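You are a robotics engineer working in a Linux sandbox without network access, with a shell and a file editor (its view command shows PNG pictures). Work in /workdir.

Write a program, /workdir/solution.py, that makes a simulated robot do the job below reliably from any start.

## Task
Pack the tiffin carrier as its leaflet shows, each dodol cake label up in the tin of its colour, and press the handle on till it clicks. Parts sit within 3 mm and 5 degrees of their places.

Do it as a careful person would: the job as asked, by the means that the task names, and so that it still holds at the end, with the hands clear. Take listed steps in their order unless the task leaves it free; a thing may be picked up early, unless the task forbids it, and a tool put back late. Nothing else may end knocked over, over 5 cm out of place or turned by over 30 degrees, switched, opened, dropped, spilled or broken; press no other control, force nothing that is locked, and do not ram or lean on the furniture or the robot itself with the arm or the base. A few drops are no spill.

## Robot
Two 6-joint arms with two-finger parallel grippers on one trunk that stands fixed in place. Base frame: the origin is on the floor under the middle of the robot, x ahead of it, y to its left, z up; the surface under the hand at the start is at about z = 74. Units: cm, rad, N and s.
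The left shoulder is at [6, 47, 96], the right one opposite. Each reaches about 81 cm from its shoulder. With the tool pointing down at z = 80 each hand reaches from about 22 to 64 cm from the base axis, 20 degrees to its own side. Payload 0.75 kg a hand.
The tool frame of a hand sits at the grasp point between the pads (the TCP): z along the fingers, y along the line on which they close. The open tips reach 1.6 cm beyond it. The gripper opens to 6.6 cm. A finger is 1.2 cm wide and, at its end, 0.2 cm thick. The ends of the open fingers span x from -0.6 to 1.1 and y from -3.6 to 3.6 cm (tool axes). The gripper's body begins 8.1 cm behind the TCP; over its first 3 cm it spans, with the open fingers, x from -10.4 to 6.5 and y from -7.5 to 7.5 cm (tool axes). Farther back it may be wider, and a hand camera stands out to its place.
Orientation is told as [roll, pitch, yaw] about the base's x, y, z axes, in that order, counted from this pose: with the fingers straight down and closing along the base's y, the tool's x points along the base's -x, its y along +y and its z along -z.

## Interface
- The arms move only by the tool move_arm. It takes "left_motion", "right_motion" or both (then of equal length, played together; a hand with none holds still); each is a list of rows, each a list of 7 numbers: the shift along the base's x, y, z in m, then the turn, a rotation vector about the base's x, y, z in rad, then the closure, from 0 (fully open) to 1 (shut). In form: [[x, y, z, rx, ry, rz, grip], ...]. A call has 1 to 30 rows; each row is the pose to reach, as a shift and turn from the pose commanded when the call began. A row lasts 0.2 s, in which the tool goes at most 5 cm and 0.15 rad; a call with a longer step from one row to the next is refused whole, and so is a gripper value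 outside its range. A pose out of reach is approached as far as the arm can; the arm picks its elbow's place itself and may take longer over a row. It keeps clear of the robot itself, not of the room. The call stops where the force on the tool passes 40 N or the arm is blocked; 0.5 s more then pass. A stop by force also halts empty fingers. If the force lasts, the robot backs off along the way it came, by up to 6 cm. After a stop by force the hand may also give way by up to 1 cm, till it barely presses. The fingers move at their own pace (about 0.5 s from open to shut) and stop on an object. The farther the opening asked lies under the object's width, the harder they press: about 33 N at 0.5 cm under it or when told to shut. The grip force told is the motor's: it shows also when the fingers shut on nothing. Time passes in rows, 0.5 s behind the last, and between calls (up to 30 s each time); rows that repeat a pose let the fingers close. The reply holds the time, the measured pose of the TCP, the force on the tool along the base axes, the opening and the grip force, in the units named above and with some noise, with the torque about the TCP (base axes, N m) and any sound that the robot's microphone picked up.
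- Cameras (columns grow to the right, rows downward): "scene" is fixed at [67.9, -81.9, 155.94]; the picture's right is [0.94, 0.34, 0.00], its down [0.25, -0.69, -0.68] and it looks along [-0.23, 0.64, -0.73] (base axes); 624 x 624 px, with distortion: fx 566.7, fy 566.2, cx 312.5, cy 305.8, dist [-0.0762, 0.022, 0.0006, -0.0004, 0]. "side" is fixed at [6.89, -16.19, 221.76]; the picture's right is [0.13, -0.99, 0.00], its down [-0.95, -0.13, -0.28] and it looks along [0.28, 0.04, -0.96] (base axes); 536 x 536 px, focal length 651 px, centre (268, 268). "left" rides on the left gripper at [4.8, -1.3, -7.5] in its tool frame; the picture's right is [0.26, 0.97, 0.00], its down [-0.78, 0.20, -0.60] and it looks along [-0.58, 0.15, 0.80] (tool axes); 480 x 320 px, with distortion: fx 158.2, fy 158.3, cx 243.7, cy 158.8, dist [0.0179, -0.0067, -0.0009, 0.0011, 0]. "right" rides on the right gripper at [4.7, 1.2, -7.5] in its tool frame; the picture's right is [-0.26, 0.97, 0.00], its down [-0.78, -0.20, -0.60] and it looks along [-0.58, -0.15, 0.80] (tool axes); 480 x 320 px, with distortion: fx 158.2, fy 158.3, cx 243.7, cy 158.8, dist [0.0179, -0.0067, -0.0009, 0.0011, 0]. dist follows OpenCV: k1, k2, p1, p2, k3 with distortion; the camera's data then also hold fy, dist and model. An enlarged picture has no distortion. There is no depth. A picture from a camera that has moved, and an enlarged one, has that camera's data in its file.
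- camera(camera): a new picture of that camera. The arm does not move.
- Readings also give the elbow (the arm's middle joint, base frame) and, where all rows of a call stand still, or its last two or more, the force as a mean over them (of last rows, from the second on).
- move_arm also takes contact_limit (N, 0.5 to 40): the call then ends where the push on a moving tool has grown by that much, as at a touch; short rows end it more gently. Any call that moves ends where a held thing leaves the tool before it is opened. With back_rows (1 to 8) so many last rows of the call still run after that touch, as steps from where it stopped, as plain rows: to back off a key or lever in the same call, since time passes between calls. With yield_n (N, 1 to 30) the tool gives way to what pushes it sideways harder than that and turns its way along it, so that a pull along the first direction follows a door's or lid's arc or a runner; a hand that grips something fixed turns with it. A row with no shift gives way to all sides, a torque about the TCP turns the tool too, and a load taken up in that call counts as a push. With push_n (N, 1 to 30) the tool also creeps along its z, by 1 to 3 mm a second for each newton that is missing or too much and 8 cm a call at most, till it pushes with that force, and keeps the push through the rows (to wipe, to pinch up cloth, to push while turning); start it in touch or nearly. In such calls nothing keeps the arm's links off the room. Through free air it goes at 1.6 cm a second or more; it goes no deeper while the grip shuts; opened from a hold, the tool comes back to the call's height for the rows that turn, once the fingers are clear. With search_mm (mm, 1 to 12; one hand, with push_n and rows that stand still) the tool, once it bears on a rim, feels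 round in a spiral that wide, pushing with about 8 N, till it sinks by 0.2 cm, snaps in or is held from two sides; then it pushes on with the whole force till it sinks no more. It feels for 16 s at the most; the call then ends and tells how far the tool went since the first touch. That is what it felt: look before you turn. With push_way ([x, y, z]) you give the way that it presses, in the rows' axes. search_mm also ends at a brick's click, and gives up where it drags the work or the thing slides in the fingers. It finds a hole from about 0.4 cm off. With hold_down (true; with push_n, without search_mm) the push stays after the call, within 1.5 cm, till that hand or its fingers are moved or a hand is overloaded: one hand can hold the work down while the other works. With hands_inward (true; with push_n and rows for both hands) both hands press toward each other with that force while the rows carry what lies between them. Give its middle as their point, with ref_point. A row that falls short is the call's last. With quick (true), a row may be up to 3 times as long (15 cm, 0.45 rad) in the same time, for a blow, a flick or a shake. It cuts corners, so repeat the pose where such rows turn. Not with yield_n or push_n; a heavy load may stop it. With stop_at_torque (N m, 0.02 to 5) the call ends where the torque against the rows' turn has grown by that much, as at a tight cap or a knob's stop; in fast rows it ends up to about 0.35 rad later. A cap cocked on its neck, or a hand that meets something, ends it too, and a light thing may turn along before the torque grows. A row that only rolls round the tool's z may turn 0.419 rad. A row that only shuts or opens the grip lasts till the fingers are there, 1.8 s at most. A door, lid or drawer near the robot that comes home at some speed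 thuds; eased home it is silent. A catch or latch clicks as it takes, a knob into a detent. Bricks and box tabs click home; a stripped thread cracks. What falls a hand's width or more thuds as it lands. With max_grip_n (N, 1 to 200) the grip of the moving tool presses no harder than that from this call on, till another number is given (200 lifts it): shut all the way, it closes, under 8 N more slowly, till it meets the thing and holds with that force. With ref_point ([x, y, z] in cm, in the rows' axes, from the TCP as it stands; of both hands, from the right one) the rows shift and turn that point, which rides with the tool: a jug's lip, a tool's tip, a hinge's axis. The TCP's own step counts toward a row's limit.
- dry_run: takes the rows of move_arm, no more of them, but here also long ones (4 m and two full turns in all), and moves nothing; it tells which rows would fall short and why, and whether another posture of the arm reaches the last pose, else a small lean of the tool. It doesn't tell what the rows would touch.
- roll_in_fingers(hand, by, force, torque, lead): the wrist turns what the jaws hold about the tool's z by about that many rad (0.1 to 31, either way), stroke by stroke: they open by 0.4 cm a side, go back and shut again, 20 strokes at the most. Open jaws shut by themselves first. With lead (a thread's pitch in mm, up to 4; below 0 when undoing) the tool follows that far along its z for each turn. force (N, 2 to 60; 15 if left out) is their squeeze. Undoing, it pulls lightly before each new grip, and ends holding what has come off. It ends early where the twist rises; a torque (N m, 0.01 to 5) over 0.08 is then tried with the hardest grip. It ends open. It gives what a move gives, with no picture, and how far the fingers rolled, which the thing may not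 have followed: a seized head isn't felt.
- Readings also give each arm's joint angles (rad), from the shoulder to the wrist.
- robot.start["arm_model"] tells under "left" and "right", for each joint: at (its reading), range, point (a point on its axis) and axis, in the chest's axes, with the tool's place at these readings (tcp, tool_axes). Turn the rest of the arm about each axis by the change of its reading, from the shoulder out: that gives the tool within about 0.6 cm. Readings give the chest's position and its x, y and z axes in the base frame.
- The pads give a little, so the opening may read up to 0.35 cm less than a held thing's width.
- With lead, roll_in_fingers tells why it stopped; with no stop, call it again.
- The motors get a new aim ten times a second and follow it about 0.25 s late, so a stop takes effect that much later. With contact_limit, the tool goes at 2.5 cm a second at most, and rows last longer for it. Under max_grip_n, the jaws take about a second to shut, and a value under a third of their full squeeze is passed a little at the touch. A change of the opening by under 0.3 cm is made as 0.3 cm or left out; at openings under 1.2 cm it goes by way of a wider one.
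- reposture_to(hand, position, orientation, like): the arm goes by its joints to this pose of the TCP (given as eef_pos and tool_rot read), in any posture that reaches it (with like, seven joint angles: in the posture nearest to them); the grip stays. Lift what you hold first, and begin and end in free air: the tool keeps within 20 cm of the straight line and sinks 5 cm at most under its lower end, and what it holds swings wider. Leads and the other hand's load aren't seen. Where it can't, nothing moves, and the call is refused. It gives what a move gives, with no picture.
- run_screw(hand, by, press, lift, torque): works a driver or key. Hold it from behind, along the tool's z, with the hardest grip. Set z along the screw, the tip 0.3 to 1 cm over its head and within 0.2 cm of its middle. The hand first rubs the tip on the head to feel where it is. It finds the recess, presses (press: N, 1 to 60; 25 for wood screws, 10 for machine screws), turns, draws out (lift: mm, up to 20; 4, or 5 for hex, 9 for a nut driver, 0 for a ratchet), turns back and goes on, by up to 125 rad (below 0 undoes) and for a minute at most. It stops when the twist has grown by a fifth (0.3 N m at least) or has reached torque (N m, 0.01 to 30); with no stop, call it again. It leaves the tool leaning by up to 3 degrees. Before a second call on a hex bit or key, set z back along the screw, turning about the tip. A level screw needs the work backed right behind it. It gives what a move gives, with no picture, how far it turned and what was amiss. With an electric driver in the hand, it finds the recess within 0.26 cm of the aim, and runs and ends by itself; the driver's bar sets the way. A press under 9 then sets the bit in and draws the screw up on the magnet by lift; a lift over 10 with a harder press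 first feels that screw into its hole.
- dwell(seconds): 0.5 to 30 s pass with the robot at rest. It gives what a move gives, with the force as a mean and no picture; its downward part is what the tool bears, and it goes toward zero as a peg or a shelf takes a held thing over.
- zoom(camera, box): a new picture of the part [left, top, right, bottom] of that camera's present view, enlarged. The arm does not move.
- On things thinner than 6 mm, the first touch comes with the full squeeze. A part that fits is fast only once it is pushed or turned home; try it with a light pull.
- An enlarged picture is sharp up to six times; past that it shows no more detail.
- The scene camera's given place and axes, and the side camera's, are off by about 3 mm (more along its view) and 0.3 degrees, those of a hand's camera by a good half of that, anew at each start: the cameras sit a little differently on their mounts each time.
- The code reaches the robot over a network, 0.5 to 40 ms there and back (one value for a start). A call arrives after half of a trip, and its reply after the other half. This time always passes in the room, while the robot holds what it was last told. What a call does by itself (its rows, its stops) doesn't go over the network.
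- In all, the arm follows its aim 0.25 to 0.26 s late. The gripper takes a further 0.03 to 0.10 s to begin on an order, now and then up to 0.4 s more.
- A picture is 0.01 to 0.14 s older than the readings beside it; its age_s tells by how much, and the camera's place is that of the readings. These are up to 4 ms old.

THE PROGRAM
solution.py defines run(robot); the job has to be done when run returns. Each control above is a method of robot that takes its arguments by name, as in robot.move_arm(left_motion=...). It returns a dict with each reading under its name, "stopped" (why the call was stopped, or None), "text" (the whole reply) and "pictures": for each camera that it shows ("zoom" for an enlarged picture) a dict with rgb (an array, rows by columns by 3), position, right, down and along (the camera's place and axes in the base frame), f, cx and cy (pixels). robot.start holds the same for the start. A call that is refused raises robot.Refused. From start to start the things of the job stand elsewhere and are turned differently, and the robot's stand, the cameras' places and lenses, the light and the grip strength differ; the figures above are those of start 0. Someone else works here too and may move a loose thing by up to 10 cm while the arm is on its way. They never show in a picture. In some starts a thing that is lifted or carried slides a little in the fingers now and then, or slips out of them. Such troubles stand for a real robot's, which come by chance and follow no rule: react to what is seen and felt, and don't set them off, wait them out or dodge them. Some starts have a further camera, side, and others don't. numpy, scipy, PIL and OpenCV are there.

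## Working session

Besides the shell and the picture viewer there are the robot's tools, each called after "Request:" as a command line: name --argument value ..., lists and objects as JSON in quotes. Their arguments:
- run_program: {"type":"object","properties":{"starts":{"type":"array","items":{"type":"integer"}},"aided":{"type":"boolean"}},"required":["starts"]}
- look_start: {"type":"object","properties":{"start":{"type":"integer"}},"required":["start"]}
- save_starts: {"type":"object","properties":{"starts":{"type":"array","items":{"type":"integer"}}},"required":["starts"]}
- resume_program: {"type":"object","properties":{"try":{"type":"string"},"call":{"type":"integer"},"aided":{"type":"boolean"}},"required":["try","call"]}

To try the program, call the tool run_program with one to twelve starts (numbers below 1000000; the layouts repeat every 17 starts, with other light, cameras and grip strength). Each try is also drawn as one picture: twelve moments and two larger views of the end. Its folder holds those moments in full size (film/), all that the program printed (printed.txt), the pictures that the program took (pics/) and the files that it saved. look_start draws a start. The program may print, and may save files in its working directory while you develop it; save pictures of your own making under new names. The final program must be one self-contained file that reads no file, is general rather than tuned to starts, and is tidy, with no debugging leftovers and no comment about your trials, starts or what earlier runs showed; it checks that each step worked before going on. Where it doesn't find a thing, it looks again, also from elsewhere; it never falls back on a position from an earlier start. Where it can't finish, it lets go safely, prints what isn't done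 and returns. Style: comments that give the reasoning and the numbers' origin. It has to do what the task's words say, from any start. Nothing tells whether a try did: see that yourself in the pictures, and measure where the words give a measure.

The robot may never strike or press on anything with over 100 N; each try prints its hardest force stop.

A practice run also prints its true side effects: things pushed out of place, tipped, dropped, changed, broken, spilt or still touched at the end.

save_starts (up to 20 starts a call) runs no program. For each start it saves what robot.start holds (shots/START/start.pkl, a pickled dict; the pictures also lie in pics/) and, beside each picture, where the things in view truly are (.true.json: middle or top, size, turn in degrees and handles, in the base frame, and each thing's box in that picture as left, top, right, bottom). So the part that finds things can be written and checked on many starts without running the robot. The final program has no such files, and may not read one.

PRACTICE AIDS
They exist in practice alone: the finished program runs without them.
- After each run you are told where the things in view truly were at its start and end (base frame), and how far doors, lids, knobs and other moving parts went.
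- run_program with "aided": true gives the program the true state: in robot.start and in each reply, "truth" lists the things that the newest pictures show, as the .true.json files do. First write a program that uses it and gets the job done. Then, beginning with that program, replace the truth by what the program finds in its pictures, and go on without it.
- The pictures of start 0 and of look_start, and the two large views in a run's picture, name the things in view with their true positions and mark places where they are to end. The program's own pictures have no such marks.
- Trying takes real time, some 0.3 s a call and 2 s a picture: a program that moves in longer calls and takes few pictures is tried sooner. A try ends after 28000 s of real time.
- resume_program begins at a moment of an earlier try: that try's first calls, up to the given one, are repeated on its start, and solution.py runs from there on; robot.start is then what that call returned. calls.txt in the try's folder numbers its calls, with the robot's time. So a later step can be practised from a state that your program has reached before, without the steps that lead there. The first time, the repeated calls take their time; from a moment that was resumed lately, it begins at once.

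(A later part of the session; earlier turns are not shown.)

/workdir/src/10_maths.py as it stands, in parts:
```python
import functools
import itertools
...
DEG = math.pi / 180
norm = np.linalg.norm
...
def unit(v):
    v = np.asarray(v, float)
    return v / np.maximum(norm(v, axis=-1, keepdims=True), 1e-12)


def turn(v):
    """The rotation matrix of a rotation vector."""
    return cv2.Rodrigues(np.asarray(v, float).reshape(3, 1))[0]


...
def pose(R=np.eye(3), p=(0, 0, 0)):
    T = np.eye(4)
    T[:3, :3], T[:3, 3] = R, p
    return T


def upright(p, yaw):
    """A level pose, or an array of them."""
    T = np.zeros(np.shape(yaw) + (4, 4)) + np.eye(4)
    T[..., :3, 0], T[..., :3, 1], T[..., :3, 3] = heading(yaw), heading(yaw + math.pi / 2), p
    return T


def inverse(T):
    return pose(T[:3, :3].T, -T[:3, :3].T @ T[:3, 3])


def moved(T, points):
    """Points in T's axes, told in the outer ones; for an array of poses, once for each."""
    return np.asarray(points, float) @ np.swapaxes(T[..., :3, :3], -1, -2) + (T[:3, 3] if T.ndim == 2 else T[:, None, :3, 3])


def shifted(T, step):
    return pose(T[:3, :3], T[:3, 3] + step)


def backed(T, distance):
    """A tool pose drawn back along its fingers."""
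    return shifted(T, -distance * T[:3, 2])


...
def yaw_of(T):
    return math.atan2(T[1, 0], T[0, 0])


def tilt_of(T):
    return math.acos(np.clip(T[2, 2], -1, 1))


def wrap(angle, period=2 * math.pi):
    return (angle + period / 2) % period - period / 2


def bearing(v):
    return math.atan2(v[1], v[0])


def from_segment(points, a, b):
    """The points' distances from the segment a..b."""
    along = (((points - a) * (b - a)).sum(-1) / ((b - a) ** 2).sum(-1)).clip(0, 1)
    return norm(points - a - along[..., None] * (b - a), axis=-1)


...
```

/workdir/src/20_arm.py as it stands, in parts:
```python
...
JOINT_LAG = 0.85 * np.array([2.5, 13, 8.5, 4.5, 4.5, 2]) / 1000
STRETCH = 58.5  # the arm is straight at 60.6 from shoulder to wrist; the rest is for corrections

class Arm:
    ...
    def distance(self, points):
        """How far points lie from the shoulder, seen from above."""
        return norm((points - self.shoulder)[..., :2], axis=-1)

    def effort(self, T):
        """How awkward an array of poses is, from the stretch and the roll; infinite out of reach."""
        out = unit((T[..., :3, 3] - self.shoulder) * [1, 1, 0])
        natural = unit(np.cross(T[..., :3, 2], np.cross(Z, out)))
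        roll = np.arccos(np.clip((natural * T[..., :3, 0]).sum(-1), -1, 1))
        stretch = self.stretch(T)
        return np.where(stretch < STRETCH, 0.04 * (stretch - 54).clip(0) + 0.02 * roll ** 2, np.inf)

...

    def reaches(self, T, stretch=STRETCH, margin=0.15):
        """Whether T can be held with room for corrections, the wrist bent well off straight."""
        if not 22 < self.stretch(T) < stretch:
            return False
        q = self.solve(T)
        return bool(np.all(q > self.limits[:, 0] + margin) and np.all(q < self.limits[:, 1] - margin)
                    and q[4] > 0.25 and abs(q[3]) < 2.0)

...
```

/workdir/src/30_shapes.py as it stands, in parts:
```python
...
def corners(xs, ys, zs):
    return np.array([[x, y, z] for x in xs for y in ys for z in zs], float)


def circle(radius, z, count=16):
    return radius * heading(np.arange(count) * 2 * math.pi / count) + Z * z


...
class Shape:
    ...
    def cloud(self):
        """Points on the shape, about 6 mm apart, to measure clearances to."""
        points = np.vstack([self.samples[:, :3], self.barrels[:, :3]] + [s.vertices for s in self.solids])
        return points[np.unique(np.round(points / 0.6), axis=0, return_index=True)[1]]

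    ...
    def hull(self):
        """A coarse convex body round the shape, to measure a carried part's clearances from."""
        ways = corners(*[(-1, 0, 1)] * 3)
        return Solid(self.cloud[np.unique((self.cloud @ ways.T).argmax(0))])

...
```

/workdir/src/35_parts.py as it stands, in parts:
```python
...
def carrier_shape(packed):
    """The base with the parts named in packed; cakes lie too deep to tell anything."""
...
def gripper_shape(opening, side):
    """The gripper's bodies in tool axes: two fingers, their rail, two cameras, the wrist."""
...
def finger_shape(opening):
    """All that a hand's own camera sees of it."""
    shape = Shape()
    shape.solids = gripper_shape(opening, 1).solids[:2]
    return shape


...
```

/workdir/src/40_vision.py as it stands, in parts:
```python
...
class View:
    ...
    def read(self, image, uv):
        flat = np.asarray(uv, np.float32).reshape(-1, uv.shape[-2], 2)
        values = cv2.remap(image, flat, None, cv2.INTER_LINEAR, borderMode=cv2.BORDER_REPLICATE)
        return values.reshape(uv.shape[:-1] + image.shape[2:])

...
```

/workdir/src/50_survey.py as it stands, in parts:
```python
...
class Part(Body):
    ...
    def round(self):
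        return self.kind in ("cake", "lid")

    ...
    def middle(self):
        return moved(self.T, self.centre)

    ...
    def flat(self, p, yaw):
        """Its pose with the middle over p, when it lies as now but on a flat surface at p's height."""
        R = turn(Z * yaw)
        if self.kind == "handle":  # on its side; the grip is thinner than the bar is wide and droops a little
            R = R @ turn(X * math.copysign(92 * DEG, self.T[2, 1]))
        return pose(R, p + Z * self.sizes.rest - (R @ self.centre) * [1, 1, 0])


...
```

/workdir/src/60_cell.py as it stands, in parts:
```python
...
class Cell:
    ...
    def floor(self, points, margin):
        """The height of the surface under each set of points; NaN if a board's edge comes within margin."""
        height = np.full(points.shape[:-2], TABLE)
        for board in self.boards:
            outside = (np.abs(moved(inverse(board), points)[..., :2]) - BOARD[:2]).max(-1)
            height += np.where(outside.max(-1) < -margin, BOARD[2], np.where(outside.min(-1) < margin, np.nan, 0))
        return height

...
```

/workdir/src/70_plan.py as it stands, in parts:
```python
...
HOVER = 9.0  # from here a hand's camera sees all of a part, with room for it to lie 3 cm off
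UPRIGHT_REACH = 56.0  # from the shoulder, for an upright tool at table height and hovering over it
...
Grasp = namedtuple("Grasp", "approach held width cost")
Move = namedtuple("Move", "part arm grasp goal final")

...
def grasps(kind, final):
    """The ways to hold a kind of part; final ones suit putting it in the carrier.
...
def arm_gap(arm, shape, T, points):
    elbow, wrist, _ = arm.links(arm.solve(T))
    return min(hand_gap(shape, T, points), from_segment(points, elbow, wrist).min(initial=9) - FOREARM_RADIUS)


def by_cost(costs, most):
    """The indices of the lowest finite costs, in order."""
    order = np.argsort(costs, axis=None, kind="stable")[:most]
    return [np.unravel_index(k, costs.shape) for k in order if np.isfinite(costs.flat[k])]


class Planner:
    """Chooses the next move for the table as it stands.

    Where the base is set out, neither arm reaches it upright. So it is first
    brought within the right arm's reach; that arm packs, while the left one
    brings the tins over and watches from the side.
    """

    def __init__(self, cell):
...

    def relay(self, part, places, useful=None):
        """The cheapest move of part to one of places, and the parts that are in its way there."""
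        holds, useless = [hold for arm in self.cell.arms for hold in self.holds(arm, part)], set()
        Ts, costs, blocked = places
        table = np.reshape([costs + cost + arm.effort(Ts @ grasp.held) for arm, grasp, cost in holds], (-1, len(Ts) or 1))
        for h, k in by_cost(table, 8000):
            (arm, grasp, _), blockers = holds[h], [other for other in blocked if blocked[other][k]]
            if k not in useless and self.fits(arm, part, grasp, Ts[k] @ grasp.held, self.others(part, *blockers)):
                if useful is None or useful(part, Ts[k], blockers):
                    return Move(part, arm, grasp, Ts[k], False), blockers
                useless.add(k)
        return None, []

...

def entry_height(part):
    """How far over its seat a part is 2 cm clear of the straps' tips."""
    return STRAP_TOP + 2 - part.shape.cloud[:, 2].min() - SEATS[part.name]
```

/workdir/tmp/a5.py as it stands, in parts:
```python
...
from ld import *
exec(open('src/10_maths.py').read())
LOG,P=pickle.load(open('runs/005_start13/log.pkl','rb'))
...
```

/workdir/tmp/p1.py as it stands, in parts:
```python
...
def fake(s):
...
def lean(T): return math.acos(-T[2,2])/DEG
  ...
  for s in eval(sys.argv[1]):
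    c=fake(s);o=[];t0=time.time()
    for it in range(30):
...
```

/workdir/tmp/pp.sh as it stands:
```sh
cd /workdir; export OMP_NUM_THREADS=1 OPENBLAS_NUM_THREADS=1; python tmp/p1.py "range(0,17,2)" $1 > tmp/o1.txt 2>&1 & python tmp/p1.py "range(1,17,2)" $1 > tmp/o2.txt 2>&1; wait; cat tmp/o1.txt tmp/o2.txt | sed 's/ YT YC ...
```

```bash
cd /workdir; python - <<'E'
p='src/70_plan.py';s=open(p).read()
a=s.index('class Planner')
s=s[:a]+'''def entry_height(part):
    """How far over its seat a part is 2 cm clear of the straps' tips."""
    return STRAP_TOP + 2 - part.shape.cloud[:, 2].min() - SEATS[part.name]


class Planner:
    """Chooses moves, on its own copy of the table.

    Where the base is set out, neither arm reaches over it with an upright tool.
    So it is first brought to a site within the right arm's reach; that arm
    packs, while the left one brings the tins over and watches from the side.
    """

    def __init__(self, cell, site=None):
        self.cell, self.left, self.right = cell, cell.left, cell.right
        self.parts = {name: copy.copy(part) for name, part in cell.parts.items()}
        self.carrier, self.steps, self.seats = self.parts["base"], list(SEATS)[len(cell.packed):], {}
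        self.site = self.carrier.T[:3, 3] if site is None else site
        # Only the boards and the strip between them are known to be table with nothing else on it.
        known = [moved(board, KINDS["board"].shape.cloud) for board in cell.boards]
        if len(known) < 2:
            known += [part.points for part in self.parts.values()]
        self.area = ConvexHull(np.vstack(known)[:, :2]).equations
        grid = corners(np.arange(20, 76, 1.5), np.arange(-66, 66, 1.5), [0])
        self.grid = grid[(grid[:, :2] @ self.area[:, :2].T + self.area[:, 2]).max(1) < -3]

    def others(self, *ignored):
        names = [part.name for part in ignored]
        return [part for part in self.parts.values() if part.name not in names]

    def beyond(self, points):
        """How far points stand out of the known area, away from the robot or to its sides.

        The leaflet begins 4.5 cm or more behind the boards and leans back by 27 degrees.
        """
        sides = self.area[self.area[:, 0] > -0.5]
        return (points[..., :2] @ sides[:, :2].T + sides[:, 2]).max(-1) - 3 - 0.4 * (points[..., 2] - TABLE)

    def overhang(self, arm, part, Ts):
        """For an array of tool poses, how much farther out than part the gripper stands."""
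        points = moved(Ts, gripper_shape(part.sizes.opening, arm.side).hull.vertices)
        return (self.beyond(points).max(-1) - max(self.beyond(part.points).max(), 0)).clip(0)

    def fits(self, arm, part, grasp, T, obstacles):
        """Whether the arm can come in to T along its fingers, clear of the table and of obstacles."""
        if not (arm.reaches(T) and arm.reaches(backed(T, HOVER))):
            return False
        shape = gripper_shape(part.sizes.opening, arm.side)
        if any(moved(T, solid.vertices)[:, 2].min() < TABLE + BOARD[2] + 1 for solid in shape.solids[2:]):
            return False
        for solid in finger_shape(grasp.width[0]).solids:  # a fingertip may just brush the surface
            tip = min(moved(T, solid.vertices), key=lambda p: p[2])
            if tip[2] < np.nan_to_num(self.cell.floor(tip[None], 0.3), nan=TABLE + BOARD[2]) - 0.15:
                return False
        points = np.vstack([np.zeros((0, 3))] + [other.points for other in obstacles])
        return all(arm_gap(arm, shape, backed(T, d), points) > 1.2 for d in (0, HOVER / 2, HOVER))

    def seat(self, part, grasp):
        """The cost and the pose of part in the carrier, turned to leave the gripper the most room."""
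        key = part.name, part.round or id(grasp)
        if key not in self.seats:
            carrier, options = self.carrier, [(np.inf, np.eye(4))]
            home = upright(carrier.T[:3, 3] + Z * SEATS[part.name], yaw_of(carrier.T))
            straps = carrier.points[carrier.shape.cloud[:, 2] > max(SEATS[part.name] + 2, 0.5)]
            points = np.vstack([straps] + [other.points for other in self.others(part, carrier)])
            shape = gripper_shape(part.sizes.opening, self.right.side)
            towards = unit((self.left.shoulder - home[:3, 3]) * [1, 1, 0])
            for yaw in range(0, 360, 6 if part.round else 180):
                tool = home @ pose(turn(Z * yaw * DEG)) @ grasp.held
                way = [shifted(tool, Z * h) for h in np.linspace(0, entry_height(part), 4)]
                if self.right.reaches(way[0]) and self.right.reaches(way[-1]):
                    gap = min(arm_gap(self.right, shape, T, points) for T in way)
                    in_view = max(0, (backed(tool, 10) - home)[:3, 3] @ towards)
                    if gap > 0.4:
                        options.append((self.right.effort(tool) + max(0, 1.8 - gap) + 0.1 * in_view, tool))
            self.seats[key] = min(options, key=lambda option: option[0])
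        cost, tool = self.seats[key]
        return cost, tool @ inverse(grasp.held)

    def direct(self, part, T, ignored=()):
        """The move that takes part from T straight into the carrier, if there is one."""
        table = grasps(part.kind, True)
        Ts = T @ np.array([grasp.approach for grasp in table])
        costs = self.right.effort(Ts) + [grasp.cost + self.seat(part, grasp)[0] for grasp in table]
        costs[self.overhang(self.right, Part(part.name, T), Ts) > 0.5] = np.inf
        for k, in by_cost(costs, len(table)):
            if self.fits(self.right, part, table[k], Ts[k], self.others(part, *ignored)):
                return Move(part.name, self.right, table[k], self.seat(part, table[k])[1], True, 0)
        return None

    def hampers(self, site, p, kind):
        """Whether a carrier at site is in the right arm's way to a part at p.

        The gripper's body spans up to 8 cm, and the forearm is lower than the straps for 22 cm.
        """
        p, site = p * [1, 1, 0], site * [1, 1, 0]
        elbow = p + 22 * unit((self.right.shoulder - p) * [1, 1, 0])
        return from_segment(site, p, elbow) < (16 if kind == "tin" else 13)

    def places(self, part, costs, yaws, kept):
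        """Poses for part at the grid's points, their costs, and where each other part is in the way.

        costs and yaws are told for each point; the parts in kept may not be moved aside.
        """
        finite = np.isfinite(costs)
        yaws = np.broadcast_to(yaws, (len(costs), np.shape(yaws)[-1]))[finite]
        spots, costs = (np.repeat(k[finite], yaws.shape[1], 0) for k in (self.grid, costs))
        Ts = upright(spots, yaws.ravel()) @ part.flat(np.zeros(3), 0)
        floors = self.cell.floor(moved(Ts, part.footprint), 0.9)
        costs = costs + 0.5 * np.isnan(floors)  # set on a board's edge, a part tips a little
        Ts[:, 2, 3] += np.nan_to_num(floors, nan=TABLE + BOARD[2])
        discs, blocked = moved(Ts, part.discs)[:, :, None, :2], {}
        for other in self.others(part):
            gap = (norm(discs - moved(other.T, other.discs)[:, :2], axis=-1).min((1, 2))
                   - part.sizes.span - other.sizes.span)
            blocked[other] = gap < 2.0
            price = np.inf if other in kept or other is self.carrier else 1.0
            costs = costs + 0.3 * np.exp(-gap.clip(0) / 3) + np.where(blocked[other], price, 0)
        return Ts, costs, blocked

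    def spots(self, part, costs, kept):
        if part is not self.carrier:
            costs = np.where(self.hampers(self.site, self.grid, part.kind), np.inf, costs)
        return self.places(part, costs, np.arange(0, 360, 15) * DEG, kept)

    def nearer(self, part, kept):
        """Places from which the right arm can take part with an upright tool."""
        right = self.right.distance(self.grid)
        costs = np.where((right < UPRIGHT_REACH + 1) & (right > 28), 0.03 * (right - 52).clip(0), np.inf)
        return self.spots(part, costs, kept)

    def aside(self, part, reserved):
        """Free places away from the point reserved; best where the right arm alone reaches them."""
        right, left = self.right.distance(self.grid), self.left.distance(self.grid)
        costs = (1.0 * (right > UPRIGHT_REACH - 1) + 0.7 * ((left < 70) & (right < UPRIGHT_REACH + 12))
                 + 0.004 * norm((self.grid - part.middle)[:, :2], axis=1))
        nearest, apart = np.minimum(left, right), norm((self.grid - reserved)[:, :2], axis=1)
        costs[(nearest > UPRIGHT_REACH + 4) | (nearest < 28) | (apart < part.sizes.span + 10)] = np.inf
        return self.spots(part, costs, self.others())

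    def holds(self, arm, part):
        """Up to twenty of the cheapest (arm, grasp, cost) with which the arm can pick part up."""
        table = grasps(part.kind, False)
        Ts = part.T @ np.array([grasp.approach for grasp in table])
        costs = arm.effort(Ts) + 0.15 * self.overhang(arm, part, Ts) + [grasp.cost for grasp in table]
        return list(itertools.islice(((arm, table[k], costs[k]) for k, in by_cost(costs, len(table))
                                      if self.fits(arm, part, table[k], Ts[k], self.others(part))), 20))

    def relay(self, part, places, holds=None, useful=None):
        """The cheapest move of part to one of places, and the parts that are in its way there."""
        holds = holds or [hold for arm in self.cell.arms for hold in self.holds(arm, part)]
        (Ts, costs, blocked), useless = places, set()
        table = np.array([costs + cost + arm.effort(Ts @ grasp.held) for arm, grasp, cost in holds])
        for h, k in by_cost(table, 3000):
            (arm, grasp, cost), blockers = holds[h], [other for other in blocked if blocked[other][k]]
            if k not in useless and self.fits(arm, part, grasp, Ts[k] @ grasp.held, self.others(part, *blockers)):
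                if useful is None or useful(part, Ts[k], blockers):
                    return Move(part.name, arm, grasp, Ts[k], False, 1 + cost), blockers
                useless.add(k)
        return None, []

    def fetch(self, part, useful=None):
        """The move that brings part nearer or, first, one that clears its place there."""
        kept = []
        while True:
            move, blockers = self.relay(part, self.nearer(part, kept), useful=useful)
            if not blockers:
                return move
            clearing = [self.relay(other, self.aside(other, move.goal[:3, 3]))[0] for other in blockers]
            if all(clearing):
                return clearing[0]
            kept += [other for other, way in zip(blockers, clearing) if not way]

    def best_yaw(self, p):
        """The straps stand side by side as seen from the left arm."""
        return bearing(self.left.shoulder - p) + math.pi / 2

    def site_costs(self, p, slack):
        """For the carrier at points p. The right arm must reach over its straps, the left
        one must come near enough to watch, and there must be room for a tin where both reach."""
        shared = self.grid[(self.right.distance(self.grid) < UPRIGHT_REACH) & (self.left.distance(self.grid) < 66)]
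        room = (~self.hampers(p[:, None], shared, "tin")).sum(1)
        right, left = self.right.distance(p), self.left.distance(p)
        return np.where((right > 37 - slack) & (right < 50.5 + slack) & (left < 95 + slack) & (room > 6 - 3 * slack),
                        0.01 * np.abs(right - 45) + 0.04 * (left - 82).clip(0) + np.exp(-room / 15), np.inf)

    @property
    def sited(self):
        """Whether the carrier stands fit for packing; once packing has begun it is left where it is."""
        T, p = self.carrier.T, self.carrier.T[:3, 3]
        return len(self.steps) < len(SEATS) or bool(
            tilt_of(T) < 2.5 * DEG and np.isfinite(self.site_costs(p[None], 2.0)[0])
            and abs(wrap(yaw_of(T) - self.best_yaw(p), math.pi)) < 30 * DEG
            and not any(self.hampers(p, other.middle, other.kind) for other in self.others(self.carrier)
                        if norm((p - self.site)[:2]) > 3))

    def next_move(self):
        if self.sited:
            self.site, part = self.carrier.T[:3, 3], self.parts[self.steps[0]]
            return self.direct(part, part.T) or self.fetch(part, self.direct)
        here = np.where(norm((self.grid - self.site)[:, :2], axis=1) < 1, 0, np.inf)
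        places = self.places(self.carrier, here, self.best_yaw(self.site) + DEG * np.r_[-18:19:9, 162:199:9], [])
        blockers = [other for other, where in places[2].items()
                    if where.all() or self.hampers(self.site, other.middle, other.kind)]
        if blockers:
            return next(filter(None, (self.relay(other, self.aside(other, self.site))[0] for other in blockers)), None)
        move, blockers = self.relay(self.carrier, places)
        return move if move and not blockers else self.fetch(self.carrier)

    def rehearse(self, most):
        """The cost of all that is left to do; infinite if it gets stuck or comes to more than most."""
        cost = 0
        while self.steps:
            move = self.next_move()
            if move is None or cost + move.cost > most:
                return np.inf
            cost += move.cost
            self.parts[move.name].T, self.seats = move.goal, {}
            if move.final:
                del self.parts[self.steps.pop(0)]
        return cost

    def choose_site(self):
        """The level site, of those that look best and lie 4 cm apart, whose rehearsal costs least."""
        costs = self.site_costs(self.grid, 0)
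        costs[np.isnan(self.cell.floor(self.grid[:, None] + circle(RIM, 0), 0.9))] = np.inf
        looks = costs + sum(1.0 * self.hampers(self.grid, part.middle, part.kind) for part in self.others(self.carrier))
        best, site = 22, None  # no table has needed half as many relays
        for _ in range(20):
            k = looks.argmin()
            if looks[k] + 3 < best:  # the base and two tins at least have to be brought
                cost = costs[k] + Planner(self.cell, self.grid[k]).rehearse(best - costs[k])
                best, site = (cost, self.grid[k]) if cost < best else (best, site)
            looks[norm(self.grid - self.grid[k], axis=1) < 4] = np.inf
        return site
'''
s=s.replace('"part arm grasp goal final"','"name arm grasp goal final cost"')
open(p,'w').write(s)
p='src/10_maths.py';s=open(p).read()
s=s.replace("import functools","import copy\nimport functools");open(p,'w').write(s)
p='tmp/p1.py';s=open(p).read()
a=s.index("    c=fake(s);o=[]")
s=s[:a]+'''    c=fake(s);o=[];t0=time.time();site=Planner(c).choose_site();t1=time.time()-t0
    for it in range(30):
        if site is None: o.append('NO SITE');break
        m=Planner(c,site).next_move()
        if not m: o.append('!!');break
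        part=c.parts[m.name];nm=''.join(w[0] for w in m.name.split()) if ' ' in m.name else m.name
        if m.final:
            o.append(nm.upper()+('%d'%lean(m.goal@m.grasp.held) if nm=='handle' else ''));c.packed+=(m.name,);del c.parts[m.name];c.carrier.shape=carrier_shape(c.packed)
            if len(c.packed)==9: break
        else:
            o.append('%s:%s%d(%d,%d%s)'%(nm,m.arm.hand[0],lean(part.T@m.grasp.approach),*m.goal[:2,3],'~' if np.isnan(c.floor(moved(m.goal,part.footprint),.3)) else ''));part.T=m.goal
    print(s,'%ds'%t1,' '.join(o))
'''
open(p,'w').write(s)
E
sh tmp/pp.sh
```

```text
0 9s pc:r0(54,-39) base:r0(45,-27) GC yc:r0(39,-39) yt:l14(36,-6) rt:l14(36,-6) pt:l0(35,-3) h:r1(50,-44) HANDLE80
2 0s NO SITE
4 5s gc:r0(39,-28) lid:r0(38,-12~) base:r10(51,-34) GC lid:r0(36,-36~) yt:l14(44,-6~) rt:l14(44,-6~) pt:r38(41,-19) h:r27(39,-8) HANDLE90
6 12s yt:l26(39,28) yc:r14(39,-4) base:r10(47,-18) GC yc:r0(35,-24) yt:l0(38,0) rt:l0(38,0) pt:l0(32,-1) PT pc:l0(32,0) PC LID HANDLE90
8 5s pc:r0(44,-39) h:r19(32,-17~) base:r0(45,-25) GC yt:l14(36,-4) rt:l0(33,-4) pt:l0(33,-3) h:r1(31,-2) HANDLE90
10 5s NO SITE
12 11s gc:r0(33,-33) h:r29(32,-11) base:r0(42,-22) GC yt:l0(38,0) YT yc:r26(35,-4) YC rt:l0(36,-3) pt:l0(36,-3) h:r1(30,-1) HANDLE90
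14 5s yc:r26(38,-30) lid:r0(38,-42~) base:r38(51,-27) GC yt:l0(38,0) rt:l0(38,0) pt:l0(38,0) HANDLE90
16 3s pc:r0(42,-16) h:r14(57,-49~) base:r0(51,-28) GC yt:l38(36,-4) rt:l0(36,-4) pt:l0(36,-3) HANDLE90
1 6s rc:r0(36,-37) h:r12(34,-17~) base:r0(42,-25) GC yt:l0(39,-1) rt:l0(39,-1) pt:l0(39,-1) HANDLE90
3 4s h:r14(38,-12~) yc:l14(39,22) pt:l0(54,21) base:r48(50,-24) GC yt:l0(39,-1) YT yc:l14(39,-1) YC rt:l0(39,-1) pt:l0(39,-1) PT pc:r14(39,-37) PC LID h:r1(38,-5) HANDLE90
5 6s yc:r38(48,-45) rc:r0(30,-21~) pc:r0(30,-31~) base:r0(44,-25) GC yt:l0(32,-3) rt:l0(32,-3) pt:l0(32,-3) HANDLE90
7 6s gc:r0(35,-48) rc:r26(39,-16) base:r0(45,-30) GC yt:l0(33,-3) rt:l0(33,-3) pt:l0(33,-1) h:r1(35,-3) HANDLE90
9 5s pc:r0(45,-46) base:r0(50,-31) GC yt:l38(45,-9) rt:l0(38,-1) pt:l0(38,0) h:r38(35,-5) HANDLE90
11 6s gc:r0(35,-39) pc:r0(48,-39) h:r1(31,-14) base:r10(41,-27) GC yt:l0(32,3) rt:l0(32,-1) pt:l0(32,-1) h:r1(30,-1) HANDLE90
13 3s NO SITE
15 5s h:r1(35,-17) base:r0(44,-30) GC yt:l26(42,-6) YT yc:r48(44,-12) YC rt:l14(41,-3) pt:l0(35,-3) h:r1(32,-3) HANDLE90
```

```bash
cd /workdir; cat > tmp/p2.py <<'E'
import sys
exec(open('/workdir/tmp/p1.py').read().split("if __name__")[0])
def reh(self,most):
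    o=[]
    for it in range(9):
        m=self.next_move()
        if not m: o.append('STUCK at '+(self.steps[0] if self.sited else 'base'));break
        nm=''.join(w[0] for w in m.name.split())
        o.append(nm.upper() if m.final else '%s:%s%d(%d,%d)'%(nm,m.arm.hand[0],lean(self.parts[m.name].T@m.grasp.approach),*m.goal[:2,3]))
        self.parts[m.name].T,self.seats=m.goal,{}
        if m.final: del self.parts[self.steps.pop(0)]
    N[0]+=1
    if N[0]<6: print('  ',self.site[:2],' '.join(o))
    return np.inf
Planner.rehearse=reh
for s in eval(sys.argv[1]):
    c=fake(s);N=[0];P=Planner(c);print(s,c.carrier.T[:2,3],[len(P.holds(a,P.carrier)) for a in c.arms]);P.choose_site();print('  n',N)
E
python tmp/p2.py "(2,10,13)"
```

```text
2 [55.6 -7.6] [0, 20]
  n [0]
10 [52.4  5.4] [18, 0]
   [ 48.5 -21. ] rc:r0(38,-30) h:r1(36,-12) h:r1(36,-12) h:r1(36,-12) h:r1(36,-12) h:r1(36,-12) h:r1(36,-12) h:r1(36,-12) h:r1(36,-12)
   [ 50. -30.] pc:r38(36,-30) STUCK at base
   [ 47. -33.] pc:r38(48,-6) STUCK at base
   [ 51.5 -34.5] pc:r38(38,-30) STUCK at base
   [ 50.  -25.5] rc:r0(38,-31) pc:r38(47,-10) STUCK at base
  n [8]
13 [48.9  3.6] [20, 10]
   [ 50.  -31.5] yc:r0(44,-19) STUCK at base
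   [ 47. -36.] l:r0(39,-15) STUCK at base
   [ 42.5 -39. ] l:r0(39,-15) STUCK at base
   [ 48.5 -24. ] yc:r0(51,-37) rc:r0(36,-30) STUCK at base
   [ 45.5 -27. ] yc:r0(51,-40) rc:r0(35,-18) STUCK at base
  n [9]
```

```bash
cd /workdir; python - <<'E'
p='src/70_plan.py';s=open(p).read()
s=s.replace("(apart < part.sizes.span + 10)] = np.inf","(apart < room)] = np.inf")
s=s.replace("        nearest, apart = np.minimum","        room = part.sizes.span + np.ptp(part.discs[:, 0]) / 2 + 10  # 10: any other part's half length and a gap\n        nearest, apart = np.minimum")
s=s.replace('''        costs = np.where((right < UPRIGHT_REACH + 1) & (right > 28), 0.03 * (right - 52).clip(0), np.inf)''',
'''        reach = UPRIGHT_REACH + (WALL if part.kind in ("tin", "base") else 1)
        costs = np.where((right < reach) & (right > 28), 0.03 * (right - 52).clip(0), np.inf)''')
s=s.replace("self.grid[(self.right.distance(self.grid) < UPRIGHT_REACH) & (self.left.distance(self.grid) < 66)]","self.grid[(self.right.distance(self.grid) < UPRIGHT_REACH + 3) & (self.left.distance(self.grid) < 68)]")
s=s.replace("np.exp(-room / 15)","np.exp(-room / 20)")
open(p,'w').write(s)
E
python tmp/p2.py "(2,10,13)"
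```

```text
2 [55.6 -7.6] [0, 20]
   [ 54.5 -34.5] rc:r14(42,-28) b:r27(54,-34) GC pt:l0(53,15) yt:l0(42,1) YT YC rt:l0(42,1) RT
   [ 48.5 -30. ] yc:r14(59,-43) STUCK at base
   [ 53. -30.] yc:r14(59,-43) STUCK at base
   [ 44. -33.] yc:r14(60,-46) STUCK at base
   [ 48.5 -34.5] STUCK at base
  n [6]
10 [52.4  5.4] [18, 0]
   [ 48.5 -21. ] rc:r0(38,-30) STUCK at base
   [ 50. -30.] pc:r38(36,-30) STUCK at base
   [ 47. -33.] pc:r38(48,-6) STUCK at base
   [ 44.  -22.5] rc:r0(38,-34) STUCK at base
   [ 51.5 -34.5] pc:r38(38,-30) STUCK at base
  n [11]
13 [48.9  3.6] [20, 10]
   [ 50.  -31.5] yc:r0(44,-19) STUCK at base
   [ 47. -36.] l:r0(39,-15) STUCK at base
   [ 42.5 -39. ] l:r0(39,-15) STUCK at base
   [ 44. -21.] yc:r0(51,-33) rc:r0(35,-31) STUCK at base
   [ 39.5 -27. ] yc:r0(51,-39) rc:r0(35,-12) STUCK at base
  n [9]
```

```bash
cd /workdir; cat > tmp/p3.py <<'E'
import sys
exec(open('/workdir/tmp/p1.py').read().split("if __name__")[0])
for s,site in ((10,(48.5,-21)),(10,(50,-30)),(13,(50,-31.5)),(13,(44,-21))):
    c=fake(s);P=Planner(c,np.array([*site,0]))
    while (m:=P.next_move()): P.parts[m.name].T=m.goal
    print(s,site,[(o.name,o.middle[:2].round(),[len(P.holds(a,o)) for a in c.arms],np.isfinite(P.aside(o,P.site)[1]).sum()) for o in P.others(P.carrier) if P.hampers(P.site,o.middle,o.kind)])
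    m,bl=P.relay(P.carrier,P.nearer(P.carrier,[]));print('   ',m and m.goal[:2,3],[(o.name,[len(P.holds(a,o)) for a in c.arms]) for o in bl],[len(P.holds(a,P.carrier)) for a in c.arms])
E
python tmp/p3.py 0
```

```text
10 (48.5, -21) [('handle', array([ 38., -19.]), [0, 20], np.int64(1164))]
    [50.  -7.5] [] [18, 0]
10 (50, -30) [('lid', array([ 50., -34.]), [0, 20], np.int64(1272))]
    [36.5 -3. ] [('yellow cake', [20, 20])] [18, 0]
13 (50, -31.5) [('green cake', array([ 73., -25.]), [0, 0], np.int64(3216))]
    [42.5  1.5] [] [20, 10]
13 (44, -21) [('handle', array([63., -6.]), [0, 0], np.int64(590))]
    [ 45.5 -21. ] [] [20, 10]
```

```bash
cd /workdir; python - <<'E'
p='src/70_plan.py';s=open(p).read()
a=s.index('    def holds');b=s.index('    def relay')
s=s[:a]+'''    def holds(self, arm, part):
        """(arm, grasp, cost) with which the arm can pick part up: the cheapest six of each lean."""
        table, found = grasps(part.kind, False), {}
        Ts = part.T @ np.array([grasp.approach for grasp in table])
        costs = arm.effort(Ts) + 0.15 * self.overhang(arm, part, Ts) + [grasp.cost for grasp in table]
        for k, in by_cost(costs, len(table)):
            alike = found.setdefault(round(math.asin(abs(Ts[k, 2, 0])) / (12 * DEG)), [])
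            if len(alike) < 6 and self.fits(arm, part, table[k], Ts[k], self.others(part)):
                alike.append((arm, table[k], costs[k]))
        return sum(found.values(), [])

'''+s[b:]
s=s.replace('''    def relay(self, part, places, holds=None, useful=None):''','''    def relay(self, part, places, useful=None):''').replace("holds = holds or [hold","holds = [hold").replace("self.nearer(part, kept), useful=useful)","self.nearer(part, kept), useful)")
s=s.replace('''        table = np.array([costs + cost + arm.effort(Ts @ grasp.held) for arm, grasp, cost in holds])
''','''        open_places, = np.nonzero(np.isfinite(costs))
        table = np.full((len(holds), len(Ts)), np.inf)
        for row, (arm, grasp, cost) in zip(table, holds):
            row[open_places] = cost + costs[open_places] + arm.effort(Ts[open_places] @ grasp.held)
''')
s=s.replace('''    order = np.argsort(costs, axis=None, kind="stable")[:most]
    return [np.unravel_index(k, costs.shape) for k in order if np.isfinite(costs.flat[k])]''','''    finite = np.flatnonzero(np.isfinite(costs))
    return zip(*np.unravel_index(finite[np.argsort(costs.flat[finite], kind="stable")[:most]], costs.shape))''')
open(p,'w').write(s)
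p='src/20_arm.py';s=open(p).read()
s=s.replace("def reaches(self, T, stretch=STRETCH, margin=0.15):","def reaches(self, T, stretch=STRETCH, margin=JOINT_MARGIN):")
s=s.replace("STRETCH = 58.5","JOINT_MARGIN = np.array([0.15, 0.06, 0.15, 0.15, 0.15, 0.2])  # to the joints' ends, for corrections\nSTRETCH = 58.5")
open(p,'w').write(s)
E
sh tmp/pp.sh
```

```text
0 6s pc:r0(54,-39) base:r0(47,-27) GC yt:l26(45,-4) rt:l14(36,-6) pt:l0(35,-3) h:r1(35,-3) HANDLE70
2 2s rc:r14(42,-28) base:r27(54,-34) GC pt:l0(53,15) yt:l0(42,1) rt:l0(42,1) pt:l0(42,1) HANDLE90
4 3s gc:r0(38,-30) lid:r0(38,-12~) base:r10(51,-34) GC yt:l26(47,-3) rt:l26(47,-3) pt:l27(47,-3) h:r27(39,-8) HANDLE90
6 7s yt:l26(39,28) yc:r14(39,-4) base:r10(47,-18) GC pc:r26(35,-24) yt:l0(32,6) rt:l0(32,3) pt:l0(32,-1) HANDLE90
8 5s pc:r0(44,-39) h:r19(34,-9) base:r0(45,-25) GC yt:l14(42,-1) rt:l0(39,0) pt:l0(33,3) HANDLE90
10 2s NO SITE
12 8s gc:r0(33,-21) h:r19(32,-9) base:r0(47,-22) GC yt:l0(39,-1) YT yc:r26(33,-28) YC rt:l0(39,-1) pt:l0(41,0) HANDLE90
14 6s yc:r26(38,-30) h:r14(40,-2) base:r38(50,-24) GC h:r1(36,-43~) yt:l0(38,-1) rt:l0(38,-1) pt:l0(38,-1) HANDLE90
16 3s pc:r0(42,-16) h:r27(57,-49~) base:r0(51,-28) GC yt:l38(36,-4) rt:l0(36,-4) pt:l0(36,-3) HANDLE90
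1 6s rc:r0(33,-24) h:r12(41,-39) base:r0(47,-24) GC yt:l0(41,0) rt:l0(38,-6) pt:l14(33,-7) HANDLE90
3 3s pc:r14(42,-19) lid:r0(47,-10~) h:r27(55,-15~) pt:l0(42,22) base:r48(53,-34) GC yt:l0(39,3) rt:l0(39,1) pt:l0(39,1) h:r14(43,-18) HANDLE90
5 5s yc:r38(48,-45) rc:r0(30,-21~) pc:r0(30,-31~) base:r0(44,-25) GC yt:l0(32,-3) rt:l0(32,-3) pt:l0(32,-3) HANDLE90
7 6s gc:r0(35,-48) rc:r26(39,-16) base:r0(45,-30) GC yt:l0(33,-3) rt:l0(33,-3) pt:l0(33,-1) h:r1(35,-3) HANDLE90
9 5s pc:r0(45,-46) base:r0(50,-31) GC yt:l26(47,-3) rt:l0(38,-1) pt:l0(38,0) h:r38(35,-5) HANDLE90
11 1s pc:r0(33,-31) h:r1(53,-43~) base:r10(45,-25) GC yt:l0(38,0) rt:l0(32,-3) pt:l0(32,-3) HANDLE90
13 4s gc:r38(42,-19) yc:r0(47,-10) base:r38(50,-31) GC yt:l0(41,1) rt:l0(42,1) pt:l0(42,1) h:r38(37,-6) HANDLE90
15 5s h:r1(35,-15) base:r0(48,-30) GC yt:l26(42,-6) YT yc:r38(35,-33) YC rt:l0(41,0) pt:l0(35,-3) HANDLE90
```

```bash
cd /workdir; sed -i 's/if N\[0\]<6/if N[0]<12/' tmp/p2.py; python tmp/p2.py "(10,)"; cat > tmp/p3.py <<'E'
import sys
exec(open('/workdir/tmp/p1.py').read().split("if __name__")[0])
for s,site in ((10,(48.5,-21)),(10,(50,-30))):
    c=fake(s);P=Planner(c,np.array([*site,0]))
    while (m:=P.next_move()): P.parts[m.name].T=m.goal
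    for o in P.others(P.carrier):
        if P.hampers(P.site,o.middle,o.kind):
            Ts,cs,_=P.aside(o,P.site);p=Ts[np.isfinite(cs)][:,:3,3];print(o.name,o.middle,[len(P.holds(a,o)) for a in c.arms],np.sort(c.right.distance(p))[[0,50,200]])
E
python tmp/p3.py 0
```

```text
10 [52.4  5.4] [20, 1]
   [ 48.5 -21. ] rc:r0(38,-30) STUCK at base
   [ 50. -30.] pc:r38(36,-30) STUCK at base
   [ 47. -33.] pc:r38(48,-6) STUCK at base
   [ 44.  -22.5] rc:r0(38,-34) STUCK at base
   [ 51.5 -34.5] pc:r38(38,-30) STUCK at base
   [ 45.5 -18. ] rc:r0(38,-30) STUCK at base
   [ 50.  -25.5] rc:r0(38,-31) pc:r38(47,-10) STUCK at base
   [ 45.5 -27. ] rc:r14(48,-6) pc:r38(42,4) h:r1(37,-9) STUCK at base
   [ 42.5 -30. ] rc:r14(48,-6) pc:r38(42,4) h:r1(37,-11) STUCK at base
   [ 41.  -34.5] gc:r14(48,-6) rc:r27(42,4) STUCK at base
   [ 41.  -25.5] rc:r27(42,4) l:r0(51,-37) STUCK at base
  n [11]
handle [ 37.5 -19.3  75.8] [0, 26] [73.18 76.4  78.99]
lid [ 49.5 -34.5  75.4] [0, 30] [76.85 77.66 79.74]
```

```bash
cd /workdir; python - <<'E'
p='src/70_plan.py';s=open(p).read()
a=s.index('    def aside');b=s.index('    def holds')
s=s[:a]+'''    def aside(self, part, kept, reserved):
        """Places away from the points reserved; best where the right arm alone reaches them."""
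        right, left = self.right.distance(self.grid), self.left.distance(self.grid)
        costs = (1.0 * (right > UPRIGHT_REACH - 1) + 0.7 * ((left < 70) & (right < UPRIGHT_REACH + 12))
                 + 0.004 * norm((self.grid - part.middle)[:, :2], axis=1))
        room = part.sizes.span + np.ptp(part.discs[:, 0]) / 2 + 10  # 10: any other part's half length and a gap
        nearest = np.minimum(left, right)
        apart = norm((self.grid[:, None] - reserved)[..., :2], axis=-1).min(1)
        costs[(nearest > UPRIGHT_REACH + 4) | (nearest < 28) | (apart < room)] = np.inf
        return self.spots(part, costs, kept)

'''+s[b:]
a=s.index('    def fetch');b=s.index('    def best_yaw')
s=s[:a]+'''    def way(self, part, reserved=(), useful=None):
        """The move that brings part nearer or, with points reserved, out of their way.

        If something lies on its best place, the move that clears that comes first.
        """
        kept = self.others() if len(reserved) > 1 else []
        while True:
            places = self.aside(part, kept, reserved) if reserved else self.nearer(part, kept)
            move, blockers = self.relay(part, places, useful)
            if not blockers:
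                return move
            clearing = [self.way(other, [*reserved, move.goal[:3, 3]]) for other in blockers]
            if all(clearing):
                return clearing[0]
            kept += [other for other, way in zip(blockers, clearing) if not way]

'''+s[b:]
s=s.replace("self.fetch(part, self.direct)","self.way(part, useful=self.direct)").replace("self.relay(other, self.aside(other, self.site))[0] for other","self.way(other, [self.site]) for other").replace("self.fetch(self.carrier)","self.way(self.carrier)")
s=s.replace("other is self.carrier else 1.0","other is self.carrier else 1.3")
open(p,'w').write(s)
E
sh tmp/pp.sh
```

```text
0 8s pc:r0(54,-39) base:r0(47,-27) GC yt:l26(45,-4) rt:l14(36,-6) pt:l0(35,-3) h:r1(35,-3) HANDLE70
2 13s rc:r14(42,-28) base:r27(54,-34) GC pt:l0(53,15) yt:l0(42,1) rt:l0(42,1) pt:l0(42,1) HANDLE90
4 13s gc:r0(38,-30) lid:r0(38,-12~) base:r10(51,-34) GC yt:l26(47,-3) rt:l26(47,-3) pt:l27(47,-3) h:r27(39,-8) HANDLE90
6 14s yt:l26(39,28) yc:r14(39,-4) base:r10(47,-18) GC pc:r26(35,-24) yt:l0(32,6) rt:l0(32,3) pt:l0(32,-1) HANDLE90
8 8s pc:r0(44,-39) h:r19(34,-9) base:r0(45,-25) GC yt:l14(42,-1) rt:l0(39,0) pt:l0(33,3) HANDLE90
10 21s pc:r38(36,-30) yc:l14(53,22) lid:r0(36,-4) base:r48(50,-30) GC lid:l14(50,7) yt:l0(36,-4) YT yc:l14(36,-4) YC rt:l0(36,-4) pt:l0(36,-3) PT PC lid:l14(36,-3) LID HANDLE90
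12 9s gc:r0(33,-21) h:r19(32,-9) base:r0(47,-22) GC yt:l0(39,-1) YT yc:r26(33,-28) YC rt:l0(39,-1) pt:l0(41,0) HANDLE90
14 12s yc:r26(38,-30) h:r14(40,-2) base:r38(50,-24) GC h:r1(36,-43~) yt:l0(38,-1) rt:l0(38,-1) pt:l0(38,-1) HANDLE90
16 3s pc:r0(42,-16) h:r27(57,-49~) base:r0(51,-28) GC yt:l38(36,-4) rt:l0(36,-4) pt:l0(36,-3) HANDLE90
1 6s rc:r0(33,-24) h:r12(41,-39) base:r0(47,-24) GC yt:l0(41,0) rt:l0(38,-6) pt:l14(33,-7) HANDLE90
3 12s h:r14(41,-8~) pt:l0(53,24) base:r38(50,-24) GC h:r1(38,-12~) yt:l0(39,3) rt:l0(39,0) pt:l0(39,0) PT pc:r14(39,-37) PC LID h:r1(38,-5) HANDLE90
5 7s yc:r38(48,-45) rc:r0(30,-21~) pc:r0(30,-31~) base:r0(44,-25) GC yt:l0(32,-3) rt:l0(32,-3) pt:l0(32,-3) HANDLE90
7 6s gc:r0(35,-48) rc:r26(39,-16) base:r0(45,-30) GC yt:l0(33,-3) rt:l0(33,-3) pt:l0(33,-1) h:r1(35,-3) HANDLE90
9 6s pc:r0(45,-46) base:r0(50,-31) GC yt:l26(47,-3) rt:l0(38,-1) pt:l0(38,0) h:r38(35,-5) HANDLE90
11 1s pc:r0(33,-31) h:r1(53,-43~) base:r10(45,-25) GC yt:l0(38,0) rt:l0(32,-3) pt:l0(32,-3) HANDLE90
13 7s gc:r38(42,-19) yc:r0(47,-10) base:r38(50,-31) GC yt:l0(41,1) rt:l0(42,1) pt:l0(42,1) h:r38(37,-6) HANDLE90
15 5s h:r1(35,-15) base:r0(48,-30) GC yt:l26(42,-6) YT yc:r38(35,-33) YC rt:l0(41,0) pt:l0(35,-3) HANDLE90
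```

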